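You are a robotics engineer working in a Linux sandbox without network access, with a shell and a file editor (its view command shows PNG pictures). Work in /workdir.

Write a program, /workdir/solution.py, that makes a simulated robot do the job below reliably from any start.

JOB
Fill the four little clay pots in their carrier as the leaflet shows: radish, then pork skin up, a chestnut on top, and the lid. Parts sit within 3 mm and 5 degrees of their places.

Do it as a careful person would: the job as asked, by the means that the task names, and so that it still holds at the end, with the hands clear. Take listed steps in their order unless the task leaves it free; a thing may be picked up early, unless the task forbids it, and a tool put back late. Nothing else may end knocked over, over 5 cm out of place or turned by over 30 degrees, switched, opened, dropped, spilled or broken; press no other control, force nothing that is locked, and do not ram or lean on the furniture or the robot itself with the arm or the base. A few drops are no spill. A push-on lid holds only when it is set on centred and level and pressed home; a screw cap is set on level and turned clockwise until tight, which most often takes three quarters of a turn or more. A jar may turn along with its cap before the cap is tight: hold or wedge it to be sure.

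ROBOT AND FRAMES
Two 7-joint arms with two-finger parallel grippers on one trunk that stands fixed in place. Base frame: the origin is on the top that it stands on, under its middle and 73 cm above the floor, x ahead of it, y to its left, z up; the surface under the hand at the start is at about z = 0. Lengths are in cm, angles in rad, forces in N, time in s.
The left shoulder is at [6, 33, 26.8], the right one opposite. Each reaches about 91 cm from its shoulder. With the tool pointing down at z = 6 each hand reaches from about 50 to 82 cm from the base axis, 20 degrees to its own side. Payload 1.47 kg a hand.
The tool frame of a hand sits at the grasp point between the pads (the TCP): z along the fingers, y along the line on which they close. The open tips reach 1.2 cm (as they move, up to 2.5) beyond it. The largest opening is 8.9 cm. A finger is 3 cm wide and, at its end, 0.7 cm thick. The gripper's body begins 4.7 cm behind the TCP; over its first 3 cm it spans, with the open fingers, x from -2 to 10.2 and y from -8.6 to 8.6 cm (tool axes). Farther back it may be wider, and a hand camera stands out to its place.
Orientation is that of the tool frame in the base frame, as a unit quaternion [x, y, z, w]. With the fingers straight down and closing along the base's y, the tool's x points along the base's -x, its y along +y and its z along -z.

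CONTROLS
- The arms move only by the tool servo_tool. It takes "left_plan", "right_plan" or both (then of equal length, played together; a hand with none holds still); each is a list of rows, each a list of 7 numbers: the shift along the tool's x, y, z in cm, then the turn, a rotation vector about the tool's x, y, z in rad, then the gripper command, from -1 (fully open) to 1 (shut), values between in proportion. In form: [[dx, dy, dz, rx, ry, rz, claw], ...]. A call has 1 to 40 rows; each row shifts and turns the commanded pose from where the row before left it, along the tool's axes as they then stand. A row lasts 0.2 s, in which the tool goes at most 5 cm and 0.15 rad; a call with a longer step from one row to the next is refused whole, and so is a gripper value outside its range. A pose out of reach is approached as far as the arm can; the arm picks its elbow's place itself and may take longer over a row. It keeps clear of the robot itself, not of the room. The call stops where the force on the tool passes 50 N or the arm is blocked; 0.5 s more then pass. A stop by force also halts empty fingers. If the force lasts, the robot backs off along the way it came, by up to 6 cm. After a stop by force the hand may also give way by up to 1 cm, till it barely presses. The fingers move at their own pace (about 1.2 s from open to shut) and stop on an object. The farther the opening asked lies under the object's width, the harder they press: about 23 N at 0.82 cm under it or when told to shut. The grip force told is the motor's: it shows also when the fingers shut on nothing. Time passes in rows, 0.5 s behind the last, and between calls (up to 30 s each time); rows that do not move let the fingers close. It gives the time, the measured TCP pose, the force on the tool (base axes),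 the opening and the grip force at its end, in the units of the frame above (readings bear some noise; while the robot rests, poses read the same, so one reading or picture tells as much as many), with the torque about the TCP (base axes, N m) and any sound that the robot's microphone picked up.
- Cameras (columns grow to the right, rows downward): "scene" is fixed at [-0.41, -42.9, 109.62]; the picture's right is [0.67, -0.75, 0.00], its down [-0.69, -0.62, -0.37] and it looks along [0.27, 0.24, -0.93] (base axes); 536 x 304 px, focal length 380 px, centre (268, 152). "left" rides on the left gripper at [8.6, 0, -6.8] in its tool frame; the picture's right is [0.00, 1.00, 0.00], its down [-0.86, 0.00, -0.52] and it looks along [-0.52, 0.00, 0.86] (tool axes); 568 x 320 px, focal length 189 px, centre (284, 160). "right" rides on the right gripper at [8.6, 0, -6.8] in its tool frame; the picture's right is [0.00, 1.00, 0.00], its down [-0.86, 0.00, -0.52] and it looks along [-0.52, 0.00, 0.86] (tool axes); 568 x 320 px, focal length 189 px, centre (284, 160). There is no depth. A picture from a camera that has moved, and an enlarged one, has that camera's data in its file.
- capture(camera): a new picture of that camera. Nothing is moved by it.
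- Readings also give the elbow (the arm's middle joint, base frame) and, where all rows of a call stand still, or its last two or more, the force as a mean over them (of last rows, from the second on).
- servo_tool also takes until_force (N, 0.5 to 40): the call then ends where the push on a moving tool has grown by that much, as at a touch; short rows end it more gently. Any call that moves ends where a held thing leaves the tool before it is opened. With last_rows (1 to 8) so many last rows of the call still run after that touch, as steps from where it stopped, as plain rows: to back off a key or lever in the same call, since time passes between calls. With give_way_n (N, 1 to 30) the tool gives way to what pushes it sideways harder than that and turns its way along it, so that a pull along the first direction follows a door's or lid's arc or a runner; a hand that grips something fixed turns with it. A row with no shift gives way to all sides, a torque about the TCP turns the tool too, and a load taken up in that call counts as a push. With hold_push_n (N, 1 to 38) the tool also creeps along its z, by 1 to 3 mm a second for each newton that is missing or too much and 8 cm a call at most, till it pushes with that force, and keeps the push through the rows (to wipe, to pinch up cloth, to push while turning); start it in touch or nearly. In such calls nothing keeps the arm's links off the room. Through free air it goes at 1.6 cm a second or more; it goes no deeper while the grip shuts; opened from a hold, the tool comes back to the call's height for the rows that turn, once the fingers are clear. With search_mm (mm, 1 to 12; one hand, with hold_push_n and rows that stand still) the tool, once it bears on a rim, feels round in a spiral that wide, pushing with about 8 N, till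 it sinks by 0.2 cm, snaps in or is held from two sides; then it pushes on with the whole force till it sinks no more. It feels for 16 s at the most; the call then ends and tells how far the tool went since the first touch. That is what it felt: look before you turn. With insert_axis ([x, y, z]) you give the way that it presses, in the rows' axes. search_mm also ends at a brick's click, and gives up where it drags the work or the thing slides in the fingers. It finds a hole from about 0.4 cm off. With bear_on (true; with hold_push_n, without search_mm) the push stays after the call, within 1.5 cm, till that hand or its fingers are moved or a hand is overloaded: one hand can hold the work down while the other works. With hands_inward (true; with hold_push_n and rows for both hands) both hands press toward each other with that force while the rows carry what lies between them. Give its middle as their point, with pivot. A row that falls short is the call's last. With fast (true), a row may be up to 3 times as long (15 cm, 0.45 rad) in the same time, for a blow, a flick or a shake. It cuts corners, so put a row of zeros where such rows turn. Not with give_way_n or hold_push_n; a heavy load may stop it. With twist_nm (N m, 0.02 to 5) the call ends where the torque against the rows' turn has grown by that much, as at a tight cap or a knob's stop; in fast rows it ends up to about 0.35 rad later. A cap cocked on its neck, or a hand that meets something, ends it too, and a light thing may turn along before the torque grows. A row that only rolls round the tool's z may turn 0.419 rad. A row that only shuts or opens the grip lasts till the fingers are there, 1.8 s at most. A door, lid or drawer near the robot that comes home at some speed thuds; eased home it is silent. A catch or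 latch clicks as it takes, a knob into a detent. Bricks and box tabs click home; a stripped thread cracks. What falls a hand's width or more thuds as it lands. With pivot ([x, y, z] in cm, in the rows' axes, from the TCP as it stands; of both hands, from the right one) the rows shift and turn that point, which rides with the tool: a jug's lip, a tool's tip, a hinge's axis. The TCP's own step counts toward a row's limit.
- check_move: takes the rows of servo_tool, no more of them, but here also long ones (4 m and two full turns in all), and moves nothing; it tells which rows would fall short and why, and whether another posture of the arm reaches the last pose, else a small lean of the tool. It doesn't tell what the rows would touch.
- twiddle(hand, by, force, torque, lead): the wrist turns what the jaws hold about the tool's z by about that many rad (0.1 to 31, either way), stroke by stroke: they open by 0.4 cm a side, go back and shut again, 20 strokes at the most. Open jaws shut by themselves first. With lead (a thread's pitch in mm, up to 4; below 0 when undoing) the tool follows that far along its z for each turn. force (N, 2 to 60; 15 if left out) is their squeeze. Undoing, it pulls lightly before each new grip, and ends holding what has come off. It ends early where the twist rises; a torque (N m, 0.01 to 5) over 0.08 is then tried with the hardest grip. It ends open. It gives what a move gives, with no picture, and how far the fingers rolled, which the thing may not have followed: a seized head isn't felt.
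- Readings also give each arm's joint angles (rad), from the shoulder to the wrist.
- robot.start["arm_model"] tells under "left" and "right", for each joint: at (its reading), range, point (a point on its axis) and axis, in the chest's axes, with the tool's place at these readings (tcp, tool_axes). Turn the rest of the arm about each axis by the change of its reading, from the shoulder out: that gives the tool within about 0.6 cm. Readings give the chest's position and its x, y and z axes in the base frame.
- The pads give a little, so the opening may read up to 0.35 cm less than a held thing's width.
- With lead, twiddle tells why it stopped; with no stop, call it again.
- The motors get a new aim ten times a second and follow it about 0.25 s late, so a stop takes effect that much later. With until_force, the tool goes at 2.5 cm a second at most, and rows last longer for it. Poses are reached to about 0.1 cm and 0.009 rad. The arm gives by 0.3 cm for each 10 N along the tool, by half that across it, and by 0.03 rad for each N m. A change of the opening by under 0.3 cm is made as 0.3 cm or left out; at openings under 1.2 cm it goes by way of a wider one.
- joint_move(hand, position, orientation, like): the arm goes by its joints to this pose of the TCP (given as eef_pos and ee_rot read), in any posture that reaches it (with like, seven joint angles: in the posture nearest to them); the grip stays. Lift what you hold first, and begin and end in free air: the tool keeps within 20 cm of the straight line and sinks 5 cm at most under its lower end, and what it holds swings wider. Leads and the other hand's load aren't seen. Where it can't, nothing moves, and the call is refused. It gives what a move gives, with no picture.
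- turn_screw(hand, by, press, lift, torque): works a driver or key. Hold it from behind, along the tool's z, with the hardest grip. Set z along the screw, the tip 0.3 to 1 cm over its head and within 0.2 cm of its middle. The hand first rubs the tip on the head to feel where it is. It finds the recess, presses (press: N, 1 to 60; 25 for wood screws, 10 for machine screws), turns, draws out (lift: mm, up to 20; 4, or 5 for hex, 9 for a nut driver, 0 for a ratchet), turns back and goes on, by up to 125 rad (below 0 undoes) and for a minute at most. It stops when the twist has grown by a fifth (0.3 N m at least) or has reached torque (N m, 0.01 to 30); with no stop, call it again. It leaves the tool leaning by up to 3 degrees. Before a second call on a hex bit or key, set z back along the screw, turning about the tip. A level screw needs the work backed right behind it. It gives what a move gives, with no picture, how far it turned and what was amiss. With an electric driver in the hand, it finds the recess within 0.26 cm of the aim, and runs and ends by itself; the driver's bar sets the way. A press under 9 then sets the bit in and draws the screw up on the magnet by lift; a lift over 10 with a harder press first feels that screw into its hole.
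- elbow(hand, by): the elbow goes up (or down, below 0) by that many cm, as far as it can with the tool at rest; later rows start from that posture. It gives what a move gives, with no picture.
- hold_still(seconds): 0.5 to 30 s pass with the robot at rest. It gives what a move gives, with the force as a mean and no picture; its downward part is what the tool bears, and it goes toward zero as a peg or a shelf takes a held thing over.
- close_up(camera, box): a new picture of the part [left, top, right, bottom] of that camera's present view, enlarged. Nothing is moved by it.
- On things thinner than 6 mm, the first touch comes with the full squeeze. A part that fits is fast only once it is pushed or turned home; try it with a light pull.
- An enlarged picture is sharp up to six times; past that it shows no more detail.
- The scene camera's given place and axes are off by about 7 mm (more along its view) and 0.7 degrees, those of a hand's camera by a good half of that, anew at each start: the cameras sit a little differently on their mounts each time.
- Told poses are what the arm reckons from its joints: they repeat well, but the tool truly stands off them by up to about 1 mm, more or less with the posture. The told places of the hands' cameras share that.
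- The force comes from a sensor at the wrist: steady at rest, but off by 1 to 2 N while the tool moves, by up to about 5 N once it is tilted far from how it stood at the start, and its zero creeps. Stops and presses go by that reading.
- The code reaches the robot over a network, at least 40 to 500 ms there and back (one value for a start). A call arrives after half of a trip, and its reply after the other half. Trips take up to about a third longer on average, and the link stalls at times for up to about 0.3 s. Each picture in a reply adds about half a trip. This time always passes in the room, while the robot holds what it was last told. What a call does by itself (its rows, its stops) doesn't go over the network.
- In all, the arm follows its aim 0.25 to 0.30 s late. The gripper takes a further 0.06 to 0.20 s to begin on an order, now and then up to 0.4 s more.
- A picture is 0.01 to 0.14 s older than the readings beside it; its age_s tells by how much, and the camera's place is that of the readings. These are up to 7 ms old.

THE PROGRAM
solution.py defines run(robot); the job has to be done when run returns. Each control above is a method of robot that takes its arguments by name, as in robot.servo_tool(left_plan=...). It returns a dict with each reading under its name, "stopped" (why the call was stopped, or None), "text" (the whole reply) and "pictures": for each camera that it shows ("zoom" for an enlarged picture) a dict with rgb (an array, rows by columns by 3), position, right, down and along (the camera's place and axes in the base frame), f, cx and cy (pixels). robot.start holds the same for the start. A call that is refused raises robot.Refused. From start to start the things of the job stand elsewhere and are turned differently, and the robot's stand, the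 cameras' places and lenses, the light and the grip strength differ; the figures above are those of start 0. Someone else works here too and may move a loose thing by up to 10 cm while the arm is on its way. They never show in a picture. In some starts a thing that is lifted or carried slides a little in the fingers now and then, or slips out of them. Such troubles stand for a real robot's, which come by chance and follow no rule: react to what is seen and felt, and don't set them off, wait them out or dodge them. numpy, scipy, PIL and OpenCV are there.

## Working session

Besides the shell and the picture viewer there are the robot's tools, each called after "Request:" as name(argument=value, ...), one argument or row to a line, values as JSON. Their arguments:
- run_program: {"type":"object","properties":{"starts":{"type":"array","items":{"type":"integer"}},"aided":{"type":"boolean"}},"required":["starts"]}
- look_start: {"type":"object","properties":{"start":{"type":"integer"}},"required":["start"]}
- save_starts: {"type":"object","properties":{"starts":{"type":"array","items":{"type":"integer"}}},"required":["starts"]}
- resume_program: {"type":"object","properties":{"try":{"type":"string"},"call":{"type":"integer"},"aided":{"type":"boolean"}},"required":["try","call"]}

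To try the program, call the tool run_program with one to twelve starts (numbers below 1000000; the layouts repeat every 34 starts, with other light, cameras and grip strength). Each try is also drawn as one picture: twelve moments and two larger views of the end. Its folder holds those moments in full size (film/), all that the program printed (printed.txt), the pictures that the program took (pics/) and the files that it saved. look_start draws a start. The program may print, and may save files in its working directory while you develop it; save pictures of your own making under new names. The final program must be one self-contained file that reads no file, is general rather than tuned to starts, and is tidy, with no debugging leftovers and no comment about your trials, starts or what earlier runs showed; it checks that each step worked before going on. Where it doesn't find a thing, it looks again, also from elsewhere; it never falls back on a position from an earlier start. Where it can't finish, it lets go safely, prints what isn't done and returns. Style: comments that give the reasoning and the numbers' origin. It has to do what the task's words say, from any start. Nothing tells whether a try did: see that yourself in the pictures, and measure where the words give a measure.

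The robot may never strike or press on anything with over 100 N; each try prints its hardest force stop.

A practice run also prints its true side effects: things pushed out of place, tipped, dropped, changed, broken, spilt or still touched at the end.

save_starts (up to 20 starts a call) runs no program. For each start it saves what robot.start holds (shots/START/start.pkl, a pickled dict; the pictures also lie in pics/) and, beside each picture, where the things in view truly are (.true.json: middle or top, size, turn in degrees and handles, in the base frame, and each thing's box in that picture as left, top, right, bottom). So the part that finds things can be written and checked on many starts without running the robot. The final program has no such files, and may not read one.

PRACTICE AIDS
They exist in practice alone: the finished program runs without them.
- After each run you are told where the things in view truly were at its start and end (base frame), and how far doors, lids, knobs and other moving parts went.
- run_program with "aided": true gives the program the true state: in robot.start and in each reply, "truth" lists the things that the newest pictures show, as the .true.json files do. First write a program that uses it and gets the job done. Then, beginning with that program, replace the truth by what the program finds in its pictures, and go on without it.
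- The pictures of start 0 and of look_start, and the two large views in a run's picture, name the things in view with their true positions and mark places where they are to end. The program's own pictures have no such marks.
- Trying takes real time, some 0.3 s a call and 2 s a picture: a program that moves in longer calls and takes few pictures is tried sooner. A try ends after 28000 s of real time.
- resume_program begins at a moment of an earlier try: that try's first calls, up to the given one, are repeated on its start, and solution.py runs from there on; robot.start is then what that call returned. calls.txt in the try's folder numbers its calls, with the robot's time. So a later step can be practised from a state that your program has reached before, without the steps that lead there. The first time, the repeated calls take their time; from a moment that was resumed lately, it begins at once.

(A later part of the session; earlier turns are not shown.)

```bash
cd /workdir/dev; cat src/a_shapes.py src/b_vision.py
```

```text
"""Fill four clay pots in their carrier as the leaflet shows.

The order is the leaflet's: the pots into the recesses with their ears in line,
then radish, pork (skin up, square to the carrier), chestnuts and lids.

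Only the hand cameras are used.  A wide picture says roughly where things are;
the known shape of a thing is then fitted to its outline in enlarged pictures:
before it is picked up, while it is held, and after it has been set down.
Lengths are in cm, angles in rad, poses are 4 x 4 matrices in the base frame.
"""
import itertools
from collections import Counter
from contextlib import contextmanager, suppress
from dataclasses import dataclass
from functools import lru_cache

import cv2
import numpy as np
from scipy.ndimage import gaussian_filter1d
from scipy.optimize import least_squares
from scipy.spatial import ConvexHull
from scipy.spatial.transform import Rotation

PI = np.pi


class Setback(Exception):
    """A step did not work out; the scene is looked at afresh and the step tried again."""


class OutOfReach(Setback):
    """This arm has no way to do the step; the other one may."""


class NoRoom(OutOfReach):
    """The fingers cannot get round a part."""


class Mistaken(Setback):
    """What seemed to be a part is not, or does not lie as it seemed to."""


# ---------------------------------------------------------------- geometry

def turn(vector):
    return Rotation.from_rotvec(vector).as_matrix()


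def turn_vector(R):
    return Rotation.from_matrix(R).as_rotvec()


def about_z(angle):
    c, s = np.cos(angle), np.sin(angle)
    return np.array([[c, -s, 0], [s, c, 0], [0, 0, 1]])


def pose(place=(0, 0, 0), R=np.eye(3)):
    T = np.eye(4)
    T[:3, :3], T[:3, 3] = R, place
    return T


def apply(T, points):
    return np.asarray(points) @ T[:3, :3].T + T[:3, 3]


def inverse(T):
    return pose(-T[:3, :3].T @ T[:3, 3], T[:3, :3].T)


def raised(T, height):
    return pose((0, 0, height)) @ T


def wrap(angle, period=2 * PI):
    return (angle + period / 2) % period - period / 2


def yaw_of(T):
    """The turn about the vertical that is left when the tilt is taken out."""
    return np.arctan2(T[1, 0] - T[0, 1], T[0, 0] + T[1, 1])


def tilt_of(T):
    return np.arccos(np.clip(T[2, 2], -1, 1))


def norm(vectors):
    return np.linalg.norm(vectors, axis=-1)


def apart(A, B):
    """Level distance between two poses."""
    return norm(A[:2, 3] - B[:2, 3])


def cheapest_first(entries):
    return [item for _, item in sorted(entries, key=lambda entry: entry[0])]


def grid(*axes):
    return np.stack(np.meshgrid(*axes, indexing="ij"), -1).reshape(-1, len(axes)).astype(float)


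def ring(radius, z, count=48):
    a = np.arange(count) * 2 * PI / count
    return np.stack([radius * np.cos(a), radius * np.sin(a), np.full(count, float(z))], 1)


def lathe(*profile):
    return np.vstack([ring(radius, z) for radius, z in profile])


def square(half, corner, z):
    """A level square with rounded corners."""
    arc = ring(corner, z, 24)[:7] + [half - corner, half - corner, 0]
    return np.vstack([arc @ about_z(k * PI / 2).T for k in range(4)])


# ---------------------------------------------------------------- the things

@dataclass(eq=False)
class Grip:
    """A way to hold a thing."""
    touch: float            # height above its foot at which the pads take it
    depth: float            # how far beyond the TCP that point lies on the pads
    width: float            # the jaws' reading when it is held
    opening: float          # the openings asked: to go round it, to hold it, to let it go
    squeeze: float
    release: float
    yaws: tuple = tuple(range(0, 360, 15))      # of the hand against the thing, in degrees

    def hold(self, yaw, pitch, aside=0.0, deeper=0.0):
        """The hand's pose in the thing's own frame."""
        return pose((0, 0, self.touch), pointing(np.radians(yaw), pitch)) \
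            @ pose((aside, 0, deeper - self.depth))


@dataclass(eq=False)
class Kind:
    """A shape, with its origin under its middle, and the ways to hold it.

    Sizes were measured in enlarged pictures and by the width of the jaws.
    """
    name: str
    colour: str
    solids: list            # convex bodies, the main one first
    marks: list = ()        # edges that show inside the outline
    period: float = 0       # it looks the same after this turn; 0 for a round thing
    seat: float = 0         # height of its foot when in place
    sure: float = 0.7       # its outline scores 0.07 or more above this; look-alikes stay below
    grips: list = ()        # the first one puts it in place; others serve when it has toppled

    def __post_init__(self):
        self.points = np.vstack(self.solids)
        self.height = self.points[:, 2].max()
        self.radius = norm(self.solids[0][:, :2]).max()
        self.middle = np.array([0, 0, self.solids[0][:, 2].max() / 2])

    def colour_at(self, R):
        """Toppled pork shows more than its skin."""
        return "meat" if self.colour == "skin" and np.min(R[..., 2, 2]) < 0.9 else self.colour


# The recesses lie 10.4 apart, 3.7 in radius and 1 deep, in a board 21.2 square and 2 thick.
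RECESSES = grid((5.2, -5.2), (5.2, -5.2), (0,))
CARRIER = Kind("carrier", "bamboo", [square(10.6, 1.2, 2.0)],
               [ring(3.7, 2.0) + place for place in RECESSES], period=PI / 2)

# The ears span 9.4, more than the jaws open: the pads stay 45 degrees or more away from them.
EAR = np.vstack([grid((3.7, 4.5), (-0.9, 0.9), (4.85, 5.05)),
                 grid((3.7, 4.7), (-0.7, 0.7), (4.85, 5.05)),
                 grid((3.7, 4.5), (-0.7, 0.7), (4.7, 5.2))])
POT = Kind("pot", "clay",
           [lathe((3.0, 0), (3.37, 0.8), (3.8, 2.2), (3.98, 6.09), (3.89, 6.2)),
            EAR, EAR * (-1, 1, 1)],
           [ring(3.52, 6.15)], period=PI, seat=1.0,
           grips=[Grip(5.6, 0, 7.87, 8.9, 0, 8.9, (0, 180, 20, 200, -20, 160, 40, 220, -40, 140)),
                  Grip(2.8, 0.9, 7.7, 8.9, 0, 8.9)])

# Food is held 0.2 under its width, which the motor tells as 4 to 7 N.
RADISH = Kind("radish", "white", [lathe((1.95, 0), (2.1, 0.15), (2.1, 1.35), (1.95, 1.5))],
              seat=1.6, sure=0.67, grips=[Grip(1.15, 2.0, 4.19, 5.4, 4.0, 4.6)])

PORK = Kind("pork", "skin",
            [np.vstack([square(1.28, 0.25, 0), square(1.66, 0.52, 0.5),
                        square(1.66, 0.59, 2.35), square(1.33, 0.4, 2.59)])],
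            period=PI / 2, seat=3.1, sure=0.63,
            grips=[Grip(1.5, 1.9, 3.3, 4.4, 3.12, 3.8, (0, 90, 180, 270))])

# The hull of a chestnut lying on its flat side with its tip along x, in tenths of a mm.
# Its width has a minimum at each grip listed, so the jaws do not turn it as they close.
CHESTNUT = Kind("chestnut", "gold", [np.array([
    [23, 57, 0], [-68, 50, 3], [30, -59, 6], [-47, -80, 8], [-18, 139, 22], [14, 131, 22],
    [-70, 124, 28], [91, -57, 30], [-122, -60, 30], [-153, 8, 34], [-125, 89, 35], [103, 62, 42],
    [133, -15, 54], [-82, -117, 56], [-12, -133, 58], [127, -41, 61], [135, 26, 64],
    [22, 139, 65], [-159, 30, 74], [-130, -97, 87], [117, 54, 92], [-48, -141, 94],
    [-152, -40, 101], [-91, -126, 104], [110, -72, 108], [44, 128, 110], [92, -88, 119],
    [23, -131, 120], [119, -35, 123], [-114, 101, 125], [-135, 54, 134], [-4, 135, 135],
    [-43, -132, 146], [-98, 104, 147], [-38, 121, 161], [93, -3, 167], [-81, -98, 168],
    [-118, 0, 173], [66, -50, 173], [59, 43, 178], [-51, -90, 180], [-97, 14, 192],
    [-58, 65, 194], [-34, -20, 204]]) / 100],
    period=2 * PI, seat=5.7, sure=0.72,
    grips=[Grip(0.9, 1.9, 2.7, 3.6, 2.75, 3.3, (-45, 135, 18.5, 198.5, -81, 99))])

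# The lid's plug, 0.6 tall, has about 1 mm of play in the pot's bore.  It is held by its knob,
# or across its rim when the knob is underneath.
LID = Kind("lid", "clay",
           [lathe((3.4, 0), (4.0, 0.62), (4.02, 0.9), (3.0, 1.45), (1.0, 2.0)),
            lathe((0.6, 2.5), (0.95, 2.9), (0.95, 3.45), (0.7, 3.7))],
           seat=6.6, sure=0.63,
           grips=[Grip(3.2, 1.6, 1.88, 3.6, 0, 3.2), Grip(0.8, 0.9, 7.95, 8.9, 0, 8.9)])

STEPS = [POT, RADISH, PORK, CHESTNUT, LID]
FOOD = [RADISH, PORK, CHESTNUT]
TRAY, RIM = 0.48, 1.0       # the heights of the food trays' floors and rims


@dataclass(eq=False)
class Thing:
    kind: Kind
    T: np.ndarray
    score: float = 0        # how well it matched the pictures, 0 to 1
    extent: int = 0         # how many points of its outline were in sight

    @property
    def middle(self):
        return apply(self.T, self.kind.middle)

    def turn_to(self, T):
        """The least turn about the vertical after which it looks as it would at that pose."""
        period = self.kind.period
        return wrap(yaw_of(T) - yaw_of(self.T), period) if period else 0.0


def hand_bodies(width):
    """The hand as convex bodies in the tool frame: pads, their backs, links, housing, camera."""
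    tip = np.interp(width, (0, 3, 4.2, 5.8, 8, 8.9), (2.45, 2.5, 2.39, 2.2, 1.58, 1.25))
    y = width / 2
    finger = [grid((-1.55, 1.55), (y, y + 0.7), (tip - 4.1, tip)),
              grid((-0.9, 0.9), (y, y + 1.35), (tip - 4.1, tip - 0.85)),
              np.vstack([grid((-1.55, 1.55), (y, y + 1.6), (tip - 4.0,)),
                         grid((-1.55, 1.55), (2.5, min(y + 5, 8.6)), (tip - 7.4, -8))])]
    return finger + [body * (1, -1, 1) for body in finger] + [
        grid((-2.2, 3.9), (-5.3, 5.3), (-15, -4.7)),
        grid((3.9, 11.3), (-2.2, 2.2), (-11, -6.3)),
        grid((-5.9, -2.2), (-3, 3), (-13, -8)),
        grid((-5, 5), (-5, 5), (-32, -15))]


# ---------------------------------------------------------------- pictures

def ramp(values, zero, one):
    return np.clip((values - zero) / (one - zero), 0, 1)


def sample(image, pixels):
    """Interpolated values of an image at an array of (column, row) pairs."""
    flat = pixels.reshape(-1, 2).astype(np.float32)
    padded = np.resize(flat, (len(flat) // 1024 + 1, 1024, 2))   # remap takes small sides only
    values = cv2.remap(image, padded, None, cv2.INTER_LINEAR, borderMode=cv2.BORDER_REPLICATE)
    tail = image.shape[2:]
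    return values.reshape((-1,) + tail)[:len(flat)].reshape(pixels.shape[:-1] + tail)


def tones(rgb):
    """Redness, blueness and lightness as log ratios: a colour cast only shifts them."""
    r, g, b = np.moveaxis(np.log(rgb.astype(np.float32) + 6), -1, 0)
    return np.stack([r + b - 2 * g, b - r, g], -1)


class View:
    """A picture with its camera.  `mount` corrects the camera's told place and axes."""

    def __init__(self, picture, mount, wood, hand=()):
        rgb = np.asarray(picture["rgb"])
        self.size = np.array(rgb.shape[1::-1])
        self.focal = picture["f"]
        self.centre = np.array([picture["cx"], picture["cy"]]) - 0.5
        axes = np.stack([picture["right"], picture["down"], picture["along"]], 1)
        self.told = pose(picture["position"], Rotation.from_matrix(axes).as_matrix())
        self.set_mount(mount)
        self.roots = np.sqrt(rgb.astype(np.float32))     # evens out the grain of light and dark
        self.tones = cv2.GaussianBlur(tones(rgb), (0, 0), 0.8) - np.float32(wood)
        self.colours = self.classify()
        self.free = np.ones(rgb.shape[:2], np.float32)   # 0 where the hand hides the scene
        for body in hand:
            self.paint(self.free, body, 0.1)

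    def classify(self):
        """Likelihood maps.  Against the wood of the top, (red, blue, light) are about:
        clay (0.4, 0, -0.6), skin (0.55, -0.1, -0.7), radish (0, 0.33, 0.45),
        chestnut (-0.1, -0.35, 0), bamboo (-0.11, 0, 0.1), tray (0.05, 0.9, -0.3);
        the pork's fat and lean are (0, -0.1 to -0.5, -0.3 to -1.4)."""
        red, blue, light = np.moveaxis(self.tones, -1, 0)
        pale = ramp(blue, 0.1, 0.22) * ramp(blue, 0.7, 0.55) * ramp(red, 0.28, 0.16)
        skin = ramp(red, 0.08, 0.25) * ramp(blue, 0.7, 0.5)
        return {"clay": ramp(red, 0.14, 0.28),
                "skin": skin,
                "meat": np.maximum(skin, ramp(blue, 0.02, -0.13) * ramp(light, 0, -0.25)),
                "white": pale * ramp(light, -0.6, -0.1),
                "gold": ramp(red, 0.22, 0.08) * ramp(blue, 0.2, -0.15),
                "bamboo": ramp(red, 0.0, -0.12) * ramp(blue, 0.25, 0.1),
                "tray": ramp(blue, 0.5, 0.7)}

    def set_mount(self, mount):
        self.camera = self.told @ pose(mount[:3], turn(mount[3:]))

    def local(self, points):
        return (points - self.camera[:3, 3]) @ self.camera[:3, :3]

    def project(self, points):
        q = self.local(points)
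        return self.centre + self.focal * q[..., :2] / np.maximum(q[..., 2:], 0.05)

    def scale(self, points):
        """Pixels to the cm at these points."""
        return self.focal / np.maximum(self.local(points)[..., 2], 0.05)

    def sees(self, pixels, free=None):
        inside = ((pixels > 2) & (pixels < self.size - 3)).all(-1)
        return inside & (sample(self.free if free is None else free, pixels) > 0.9)

    def paint(self, mask, body, margin=0.0):
        """Clears the mask where a convex body shows."""
        body = body[self.local(body)[:, 2] > 0.5]
        if len(body) >= 3:
            hull = cv2.convexHull(np.clip(self.project(body), -2e4, 2e4).astype(np.int32))
            cv2.fillConvexPoly(mask, hull, 0)
            edge = min(margin * self.scale(body.mean(0)), 20)
            cv2.polylines(mask, [hull], True, 0, int(2 * edge) + 2)

    def free_of(self, others, thing):
        """The mask of where a thing is hidden neither by the hand nor by nearer things."""
        mask, eye = self.free.copy(), self.camera[:3, 3]
        for other in others:
            holds_it = other.kind is POT and norm((other.middle - thing.middle)[:2]) < 2.5
            if other is thing or other.kind is CARRIER:
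                continue
            if holds_it and thing.kind is not LID:
                bore = np.ones_like(mask)
                self.paint(bore, apply(other.T, np.vstack([ring(3.5, 6.2), ring(3.5, 7.5)])))
                mask *= 1 - bore
            elif thing.kind is POT and norm((other.middle - thing.middle)[:2]) < 2.5 \
                    and other.kind is not LID:
                continue
            elif thing.kind is CARRIER or norm(other.middle - eye) < norm(thing.middle - eye):
                for solid in other.kind.solids:
                    self.paint(mask, apply(other.T, solid), 0.1)
        return mask


# ---------------------------------------------------------------- rough matching

COMPASS = ring(1, 0, 12)[:, :2]
# Shadows change the lightness far more than the hue, so lightness counts for little.
TONE_WEIGHTS = np.float32([1.0, 0.8, 0.3])


def match(kind, R, places, view, free=None):
    """For each place: how well the shape, turned by R (one for all, or one each), fits a patch
    of its own colour with a rim of another (0 to 1), and which share of its outline is in sight."""
    body = kind.solids[0]
    body = body[::4] if len(body) > 60 else body
    pixels = view.project(places[:, None] + body @ np.swapaxes(R, -1, -2))
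< truncated lines 367-451 >
... norm(gaussian_filter1d(profile, 1 / pitch, axis=1, order=1, mode="nearest")) / pitch
    # An edge with the thing's colour inside and another outside beats a shadow's edge.
    own = view.colours[colour]
    shift = 3 * normals[:, None]
    value = np.sqrt(slope) * (0.6 + sample(own, lines - shift) * (1 - sample(own, lines + shift)))
    peak = (slope >= np.roll(slope, 1, 1)) & (slope >= np.roll(slope, -1, 1)) & (slope > 0.08)
    value *= peak * (abs(steps) <= reach) * (1 - 0.3 * (steps / reach) ** 2)
    k = np.clip(value.argmax(1), 1, len(steps) - 2)
    rows = np.arange(len(k))
    a, b, c = slope[rows, k - 1], slope[rows, k], slope[rows, k + 1]
    between = np.clip(0.5 * (a - c) / np.minimum(a - 2 * b + c, -1e-9), -0.5, 0.5)
    return steps[k] + pitch * between, value[rows, k] > 0


def fit(thing, views, masks, freedom, reaches=(0.5, 0.3, 0.2, 0.12, 0.1), axes=np.eye(3)):
    """Moves a shape till its outline lies on the pictures' edges.

    `freedom` holds the expected errors of the first guess: three shifts and three turns
    along `axes`.  The score is the share of the outline that ends within 0.6 mm of an edge.
    """
    kind, centre = thing.kind, thing.middle

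    def moved(x):
        R = turn(axes @ x[3:])
        return pose(centre - R @ centre + axes @ x[:3], R) @ thing.T

    x, freedom = np.zeros(6), np.asarray(freedom, float)
    for reach in reaches:
        T = moved(x)
        nudged = [moved(x + 1e-3 * e) for e in np.eye(6)]
        slopes, gaps, tolerances, total = [], [], [], 0
        for view, free in zip(views, masks):
            points, normals, _ = outline(kind, T, view, free)
            if len(points) == 0:
                continue
            scale, pixels = view.scale(apply(T, kind.middle)), view.project(apply(T, points))
            offsets, ok = find_edges(view, kind.colour, pixels, normals, max(reach * scale, 2))
            slope = [np.sum((view.project(apply(N, points)) - pixels) * normals, 1) for N in nudged]
            slopes.append(np.stack(slope, 1)[ok] / scale / 1e-3)
            gaps.append(offsets[ok] / scale)
            tolerances.append(np.full(ok.sum(), max(0.06, 0.8 / scale)))
            total += len(points)
        if total < 12:
            return Thing(kind, T, 0.0)
        J, gap, step = np.vstack(slopes), np.concatenate(gaps), np.zeros(6)
        for width in (reach, reach / 2, reach / 4, reach / 4):
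            # Neighbouring edge points err together, so each counts as good to 0.1 only.
            weight = 1 / (1 + ((gap - J @ step) / width) ** 2) / 0.1 ** 2
            step = np.linalg.solve((J.T * weight) @ J + np.diag(freedom ** -2),
                                   (J.T * weight) @ gap - x / freedom ** 2)
        x = x + step
        miss = (gap - J @ step) / np.concatenate(tolerances)
    extent = max(total, 30)
    return Thing(kind, moved(x), np.exp(-miss ** 2).sum() / extent, extent)


IN_PLACE = (0.1, 0.1, 0.05, 0.004, 0.004, 0.01)
ON_A_SURFACE = (1, 1, 0.15, 0.004, 0.004, 0.3)
IN_A_POT = (1, 1, 1.5, 0.004, 0.004, 0.3)
ANY_WAY = (1, 1, 1, 0.1, 0.1, 0.3)


def spun(thing, angle):
    """The same thing turned about its own upright axis."""
    return Thing(thing.kind, thing.T @ pose(R=about_z(angle)))


def refit(guess, views, masks, freedom, wide=False):
    """The best fit from first guesses round a pose: gloss can fool the search by colour.
    A wide search covers all the room that food has in a pot, at every yaw."""
    period = guess.kind.period
    shifts = np.vstack([np.zeros(3), ring(0.5, 0, 6)] + [ring(1.1, 0, 12)] * wide)
    turns = np.arange(0, period, PI / 12) if wide else (0, 0.2, -0.2)
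    starts = [spun(Thing(guess.kind, pose(shift) @ guess.T), angle)
              for shift in shifts for angle in (turns if period else (0,))]
    fits = [fit(start, views, masks, freedom, (0.3, 0.2, 0.12)) for start in starts]
    return fit(max(fits, key=lambda t: t.score), views, masks, freedom, (0.12, 0.1))


def with_ears(pot, views):
    """The pot turned so that there is clay where its ears are, and none just beside them."""
    def clay(T, sideways):
        points = apply(T, grid((-4.45, 4.45), sideways, (4.95,)))
        return sum(np.mean(sample(view.colours["clay"], view.project(points))
                           * view.sees(view.project(points))) for view in views)

    return max((spun(pot, angle) for angle in np.arange(0, PI, 0.03)),
               key=lambda t: clay(t.T, (-0.6, 0, 0.6)) - clay(t.T, (-1.3, 1.3)))


def refit_pot(old, views, masks):
    """A pot in its recess, which may have been turned.  One fit finds ears up to 0.1 rad away."""
    freedom = (1, 1, 0.1, 0.004, 0.004, 0.1)
    pot = fit(old, views, masks, freedom)
    rivals = [fit(spun(pot, angle), views, masks, freedom, (0.3, 0.2, 0.12, 0.1))
              for angle in np.arange(1, 26) * PI / 26]
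    rival = max(rivals, key=lambda t: t.score * t.extent)
    return rival if rival.score > pot.score + 0.04 else pot


def tipped(thing, vector):
    """The same thing turned about its middle, by a turn given in its own axes."""
    R, middle = turn(vector), thing.kind.middle
    return Thing(thing.kind, thing.T @ pose(middle - R @ middle, R), thing.score, thing.extent)


def skin_side(pork, views):
    """Above 0 if the model has the skin on the true side.  Pork has nearly the same outline
    either way up, but on its sides a pale band of fat lies 0.6 to 1.1 under the skin."""
    bands = grid((1.68,), (-0.8, -0.4, 0, 0.4, 0.8), (1.65, 1.85, 2.05, 1.0, 0.8, 0.6))
    total = 0
    for view, side in itertools.product(views, range(4)):
        T = spun(pork, side * PI / 2).T
        sight = view.camera[:3, 3] - pork.middle
        facing = max(T[:3, 0] @ sight / norm(sight) - 0.25, 0)
        pixels = view.project(apply(T, bands))
        pale = (sample(view.tones, pixels) @ (-1, 0, 1)).reshape(5, 2, 3).mean((0, 2))
        total += facing * view.sees(pixels).all() * (pale[0] - pale[1])
    return total


def looks_red(thing, view):
    """Whether a thing's top is red, where it does not glint.  The pot's floor, radish, pork and
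    chestnut are red (0.28 or more) and not red (0.17 or less) by turns."""
    top = lathe(*[(radius, thing.kind.height) for radius in (0.4, 0.7, 1.0)])
    return np.percentile(sample(view.tones, view.project(apply(thing.T, top)))[:, 0], 70) > 0.225


def locate(guess, views, masks, spread=2.0):
    """The pose of a thing that lies within `spread` of a guess, at any yaw."""
    kind = guess.kind
    steps = np.linspace(-spread, spread, 17)
    places = guess.T[:3, 3] + grid(steps, steps, (0,))
    turns = np.arange(0, kind.period, PI / 12) if kind.period else [0]
    tried = [spun(guess, a).T[:3, :3] for a in (turns if kind is PORK else [0])]
    values = np.array([match_views(kind, R, places, views, masks)[0] for R in tried])
    i, j = np.unravel_index(values.argmax(), values.shape)
    if values[i, j] < 0.15:
        return Thing(kind, guess.T, 0.0)
    thing = fit(Thing(kind, pose(places[j], tried[i])), views, masks, ON_A_SURFACE)
    if kind is POT:
        thing = fit(with_ears(thing, views), views, masks, ON_A_SURFACE, (0.35, 0.25))
    if kind is CHESTNUT:
        thing = max((fit(spun(thing, a), views, masks, ON_A_SURFACE, (0.3, 0.15))
                     for a in turns), key=lambda t: t.score * t.extent)
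    return fit(thing, views, masks, ON_A_SURFACE, (0.2, 0.12, 0.1))


def candidates(kind, centre, spread, views, masks, terrain):
    """Rough poses of a thing that rests on the terrain, in any attitude, within `spread` of
    a point.  Random poses are tried; the best ones are kept and shaken, less each round."""
    random, count = np.random.default_rng(0), 6000
    shell = kind.points[::3] - kind.middle
    poses = np.tile(np.eye(4), (count, 1, 1))       # these have their origin at the thing's middle
    poses[:, :3, :3] = Rotation.from_quat(random.normal(size=(count, 4))).as_matrix()
    poses[:, :2, 3] = centre[:2] + random.uniform(-spread, spread, (count, 2))
    poses[:, 2, 3] = terrain.overlap(poses, 0.8 * shell, 0) + random.uniform(0, 1.5, count)
    for shake in (0.9, 0.6, 0.4, 0.3, 0.2, 0.15, 0):
        R = poses[:, :3, :3]
        values, weight = match_views(kind, R, poses[:, :3, 3] - R @ kind.middle, views, masks)
        sunk = np.maximum(terrain.overlap(poses, 0.5 * shell, 0), 0)
        afloat = np.maximum(-terrain.overlap(poses, shell, 0.6, RIM) - 0.4, 0)
        values = values * np.minimum(weight / 2, 1) - 0.3 * (sunk + afloat)
        # Keeping the best of each small cell keeps rival places and attitudes alive.
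        order = np.argsort(-values)
        cells = np.round(np.c_[poses[order, :3, 3] / 1.5, R[order, :, 2] * 2.5])
        best = poses[order[np.sort(np.unique(cells, axis=0, return_index=True)[1])[:120]]]
        poses = np.repeat(best, 20, 0)
        noise = shake * random.normal(size=(len(poses), 6))
        noise[::20] = 0
        poses[:, :3, 3] += noise[:, :3]
        poses[:, :3, :3] = turn(0.6 * noise[:, 3:]) @ poses[:, :3, :3]
    found = []
    for T in best:
        if sum(norm(t.middle - T[:3, 3]) < kind.radius for t in found) < 7:
            found.append(Thing(kind, T @ pose(-kind.middle)))
    return found[:18]


def locate_toppled(guesses, views, others):
    """The best fit from rough poses, each also taken the other way up."""
    kind, loosely = guesses[0].kind, (1, 1, 1, 0.4, 0.4, 0.4)

    def refined(things, reaches, keep):
        fits = [fit(t, views, [view.free_of(others, t) for view in views], loosely, reaches)
                for t in things]
        # A pose that is mostly hidden is easily matched by chance.
        fits.sort(key=lambda t: t.score * min(t.extent, 40 * len(views)), reverse=True)
        return fits[:keep]

    best = refined(guesses + [tipped(t, (PI, 0, 0)) for t in guesses], (0.5, 0.3, 0.2), 4)
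    if kind is POT:
        best = [spun(t, a) for t in best[:2] for a in np.arange(0, PI, PI / 10)]
    elif kind is PORK:
        best += [tipped(t, v) for t in best for v in ring(PI / 2, 0, 4)]
    elif kind is CHESTNUT:      # nearly a ball: only a close fit tells how it lies
        best += [tipped(best[0], v) for v in Rotation.create_group("I").as_rotvec()]
    thing = refined(refined(best, (0.35, 0.25, 0.15), 4), (0.15, 0.12, 0.1), 1)[0]
    if kind is PORK and skin_side(thing, views) < 0 or kind is RADISH and thing.T[2, 2] < 0:
        thing = refined([tipped(thing, (PI, 0, 0))], (0.15, 0.12, 0.1), 1)[0]
    return thing


def fit_mount(views, carrier):
    """The camera's error on its mount, from pictures of the empty carrier taken all round.
    Gives the mount, the carrier's pose and the share of hole edges that agree with both."""
    def unpack(x):
        for view in views:
            view.set_mount(x[:6])
        return pose((x[6], x[7], 0), about_z(x[8]))

    x = np.r_[np.zeros(6), carrier.T[:2, 3], yaw_of(carrier.T)]
    # The mount is said to be off by about 4 mm and 0.4 degrees.
    prior = np.array([0.5, 0.5, 0.5, 0.008, 0.008, 0.008])
    starts = []
    for view in views:      # each picture finds the holes by itself, wherever the mount puts them
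        view.set_mount(x[:6])
        near = grid(*[np.arange(-2, 2.1, 0.2) + at for at in x[6:8]], x[8] + np.arange(-3, 4) / 50)
        (cx, cy, yaw), _ = best_placing([view], carrier_probes([False] * 4), near)
        rough = Thing(CARRIER, pose((cx, cy, 0), about_z(yaw)))
        starts.append(fit(rough, [view], [view.free], (1, 1, 1, 0.01, 0.01, 0.1)).T)
    for reach in (0.15, 0.1, 0.1):
        marks = []
        for view, T in zip(views, starts):
            points, normals, part = outline(CARRIER, T, view, view.free)
            pixels = view.project(apply(T, points))
            scale = view.scale(T[:3, 3])
            offsets, ok = find_edges(view, "bamboo", pixels, normals, max(reach * scale, 2))
            ok &= part > 0
            edges = pixels + offsets[:, None] * normals
            marks.append((points[ok], normals[ok], edges[ok], scale))

        def misses(x):
            T = unpack(x)
            return np.concatenate(
                [np.sum((view.project(apply(T, points)) - found) * normals, 1) / scale
                 for view, (points, normals, found, scale) in zip(views, marks)]
                + [0.03 * x[:6] / prior])

        x = least_squares(misses, x, loss="soft_l1", f_scale=0.03).x
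        starts = [unpack(x)] * len(views)
    return x[:6], starts[0], np.mean(abs(misses(x)) < 0.06)


def carrier_probes(filled):
    """Bamboo inside its edge and none outside; a dark rim in each empty recess, else a pot."""
    def colour(name):
        return lambda view: view.colours[name]

    def light(view):
        return np.clip(view.tones[..., 2], -0.7, 0.6) + 0.7

    def border(half):
        side = grid((half,), np.linspace(-8, 8, 5), (2,))
        return np.vstack([side @ about_z(k * PI / 2).T for k in range(4)])

    def rings(radius, z, wanted):
        return [ring(radius, z, 8) + place for place, f in zip(RECESSES, filled) if f == wanted]

    probes = [(border(9.9), colour("bamboo"), 1), (border(11.4), colour("bamboo"), -1)]
    if any(filled):
        probes.append((np.vstack(rings(3.6, 7.2, True)), colour("clay"), 0.5 * sum(filled)))
    if not all(filled):
        weight = 0.5 * (4 - sum(filled))
        probes += [(np.vstack(rings(4.1, 2, False)), light, weight),
                   (np.vstack(rings(3.3, 2, False)), light, -weight)]
    return probes


# The leaflet stands behind the trays: 41.5 wide, leaning back by 30 degrees, 26.4 high.
LEAFLET_HALF, LEAFLET_TOP, LEAFLET_RUN = 20.75, 26.4, 0.565


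def on_leaflet(ys, zs):
    """Points of its face, from the middle of its foot."""
    points = grid((0,), ys, zs)
    points[:, 0] = LEAFLET_RUN * points[:, 2]
    return points


def leaflet_probes():
    """White paper along its foot; none before it, beside it or in its three darkest drawings."""
    def paper(view):
        return view.colours["white"]

    across = np.linspace(-19, 19, 20)
    beside = [side * (LEAFLET_HALF + gap) for side in (1, -1) for gap in (1.5, 3, 4.5)]
    drawings = [on_leaflet((-17, -15, -13), (4, 6, 8)), on_leaflet((-6.5, -5, -3.5), (5.5, 7.5)),
                on_leaflet((13.5, 15, 16.5), (16, 18))]
    return [(on_leaflet(across, (0.6, 1.0)), paper, 1),
            (on_leaflet(across, range(2, 24, 3)), paper, 2),
            (grid((-0.9, -1.6), across, (0,)), paper, -1),
            (on_leaflet(beside, (1, 2.5)), paper, -1),
            (np.vstack(drawings), paper, -1)]


def wood_tones(view):
    """The colour of the bare top, which fills most of the space before the robot."""
    pixels = view.project(grid(np.arange(14, 46), np.arange(-50, 50), (0,)))
    values = sample(view.tones, pixels[view.sees(pixels)])
    wood = np.median(values, 0)
    for _ in range(3):
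        wood = np.median(values[norm((values - wood) * TONE_WEIGHTS) < 0.25], 0)
    return wood
```

```bash
cd /workdir/dev; sed -n 110,205p src/b_vision.py; cat t20.py; cat t21.py
```

```text
def match(kind, R, places, view, free=None):
    """For each place: how well the shape, turned by R (one for all, or one each), fits a patch
    of its own colour with a rim of another (0 to 1), and which share of its outline is in sight."""
    body = kind.solids[0]
    body = body[::4] if len(body) > 60 else body
    pixels = view.project(places[:, None] + body @ np.swapaxes(R, -1, -2))
    corners = np.take_along_axis(pixels, (pixels @ COMPASS.T).argmax(1)[..., None], 1)
    rim = np.concatenate([corners, (corners + np.roll(corners, 1, 1)) / 2], 1)
    middle = rim.mean(1, keepdims=True)
    out = rim - middle
    gap = np.maximum(1.6, 0.3 * view.scale(places))[:, None, None]
    step = gap * out / (norm(out)[..., None] + 1e-6)
    inner, outer = rim - step, rim + step
    seen = view.sees(inner, free) & view.sees(outer, free)
    colour = view.colours[kind.colour_at(R)]
    change = norm((sample(view.tones, inner) - sample(view.tones, outer)) * TONE_WEIGHTS)
    own = (sample(colour, inner) + sample(colour, middle + 0.45 * out)) / 2
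    value = own * (1 - np.exp(-(change / 0.22) ** 2))
    return (value * seen).sum(1) / np.maximum(seen.sum(1), 1), seen.mean(1)


def match_views(kind, R, places, views, masks=None):
    """`match` over several views, each weighted by how much of the thing it shows."""
    total, weight = np.zeros(len(places)), np.zeros(len(places))
    for view, free in zip(views, masks or [None] * len(views)):
        value, seen = match(kind, R, places, view, free)
        share = seen * (seen > 0.3)
        total, weight = total + value * share, weight + share
    return total / np.maximum(weight, 0.6), weight


def best_placing(views, probes, candidates):
    """The (x, y, yaw) at which probe points show what they should.
    A probe is (points, function from a view to an image, weight)."""
    c, s = np.cos(candidates[:, 2:]), np.sin(candidates[:, 2:])
    total = np.zeros(len(candidates))
    for points, image_of, weight in probes:
        x, y, z = points.T
        world = np.stack([candidates[:, :1] + c * x - s * y, candidates[:, 1:2] + s * x + c * y,
                          z + 0 * c], -1).astype(np.float32)
        values, count = 0, 0
        for view in views:
            pixels = view.project(world)
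            seen = view.sees(pixels)
            values = values + (sample(image_of(view), pixels) * seen).sum(1)
            count = count + seen.sum(1)
        # What is out of sight counts against a candidate.
        enough = np.maximum(count, 0.7 * len(points))
        total += weight * (values + (weight < 0) * (enough - count)) / enough
    return candidates[total.argmax()], total.max()


# ---------------------------------------------------------------- fine fitting

def outline(kind, T, view, free, spacing=0.35):
    """Points of the shape (own frame) on its visible edges, and their outward pixel normals."""
    bodies = list(kind.solids) + list(kind.marks)
    shown = [view.project(apply(T, body)).astype(np.float32) for body in bodies]
    hulls = [cv2.convexHull(pixels, returnPoints=False)[:, 0] for pixels in shown]
    scale = view.scale(apply(T, kind.middle))
    found = []
    for i, (body, pixels, a) in enumerate(zip(bodies, shown, hulls)):
        b = np.roll(a, -1)
        sides = pixels[b] - pixels[a]
        ends = np.r_[0, np.cumsum(norm(sides))]
        count = int(np.clip(ends[-1] / scale / spacing, 54, 96))
        at = (np.arange(count) + 0.5) * ends[-1] / count
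        k = np.clip(np.searchsorted(ends, at) - 1, 0, len(a) - 1)
        share = ((at - ends[k]) / np.maximum(norm(sides[k]), 1e-6))[:, None]
        spots = pixels[a[k]] + share * sides[k]
        normals = sides[k][:, ::-1] * (1, -1) / np.maximum(norm(sides[k]), 1e-6)[:, None]
        normals *= np.sign(np.sum(normals * (spots - spots.mean(0))))
        keep = view.sees(spots, free)
        for j in range(len(kind.solids)):
            if i != j and i < len(kind.solids) and not (kind is LID and i == 1):
                other = shown[j][hulls[j]]
                keep &= [cv2.pointPolygonTest(other, (float(u), float(v)), True) < -0.05 * scale
                         for u, v in spots]
        points = body[a[k]] + share * (body[b[k]] - body[a[k]])
        found.append((points[keep], normals[keep], np.full(keep.sum(), i)))
    return [np.concatenate(column) for column in zip(*found)]


def find_edges(view, colour, pixels, normals, reach):
    """Along each normal, the offset in pixels of the likeliest edge, and whether there is one."""
    steps = np.arange(-np.ceil(reach) - 4, np.ceil(reach) + 4.1, 1.0 if reach > 8 else 0.5)
    pitch = steps[1] - steps[0]
    lines = pixels[:, None] + steps[:, None] * normals[:, None]
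    across = normals[:, None, ::-1] * (1, -1)
    profile = np.mean([sample(view.roots, lines + k * across) for k in (-2, -1, 0, 1, 2)], 0)
    slope = norm(gaussian_filter1d(profile, 1 / pitch, axis=1, order=1, mode="nearest")) / pitch
    # An edge with the thing's colour inside and another outside beats a shadow's edge.
    own = view.colours[colour]
    shift = 3 * normals[:, None]
from rep import *
L=load('50.203'); P=np.array([17.4,-17.7,1.7]); ims=[]
for n in (407,436,461,499,502,509,521,551,554):
    l=[l for l in L if l['n']==n][0]; j=job_at('50.203',n); j.loose=[t for t in j.loose if t.kind is not PORK or t.T[0,3]>40]
    j.mishaps.append(Thing(PORK,pose((21,-9,9))))
    v=view(l); j.detect([v],PORK)
    print(n,'%.0f'%v.scale(P),[show(t) for t in j.loose if t.kind is PORK or norm(t.middle-P)<4])
from rep import *
L=load('50.203'); P=np.array([17.4,-17.7,1.7]); ims=[]
for n in (407,410,419,436,499,502,509,551,554):
    l=[l for l in L if l['n']==n][0]; v=view(l); px=v.project(P[None])
    s=v.scale(P); r=int(s*4); u=px[0].astype(int); crop=lambda a: cv2.resize(cv2.copyMakeBorder(a,r,r,r,r,0)[u[1]:u[1]+2*r,u[0]:u[0]+2*r],(140,140),interpolation=0)
    g=lambda a:(np.dstack([np.clip(a,0,1)]*3)*255).astype('u1')
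    ims.append(np.hstack([crop(v.rgb[...,::-1]),crop(g(v.colours['meat'])),crop(g(v.tones[...,0]+0.5)),crop(g(v.tones[...,1]+0.5)),crop(g(v.tones[...,2]/2+0.7))]))
    spots=grid(np.arange(15,20,0.5),np.arange(-20,-15,0.5),(0,)); out=[]
    for R in [np.eye(3)]+[about_z(k*PI/4)@turn((PI/2,0,0)) for k in range(4)]:
        o=spots-R@PORK.middle*(1,1,0)-(0,0,(PORK.points@R[2]).min()); out.append(match_views(PORK,R,o,[v])[0].max())
    print(n,np.round(out,2))
tile(ims,2)
```

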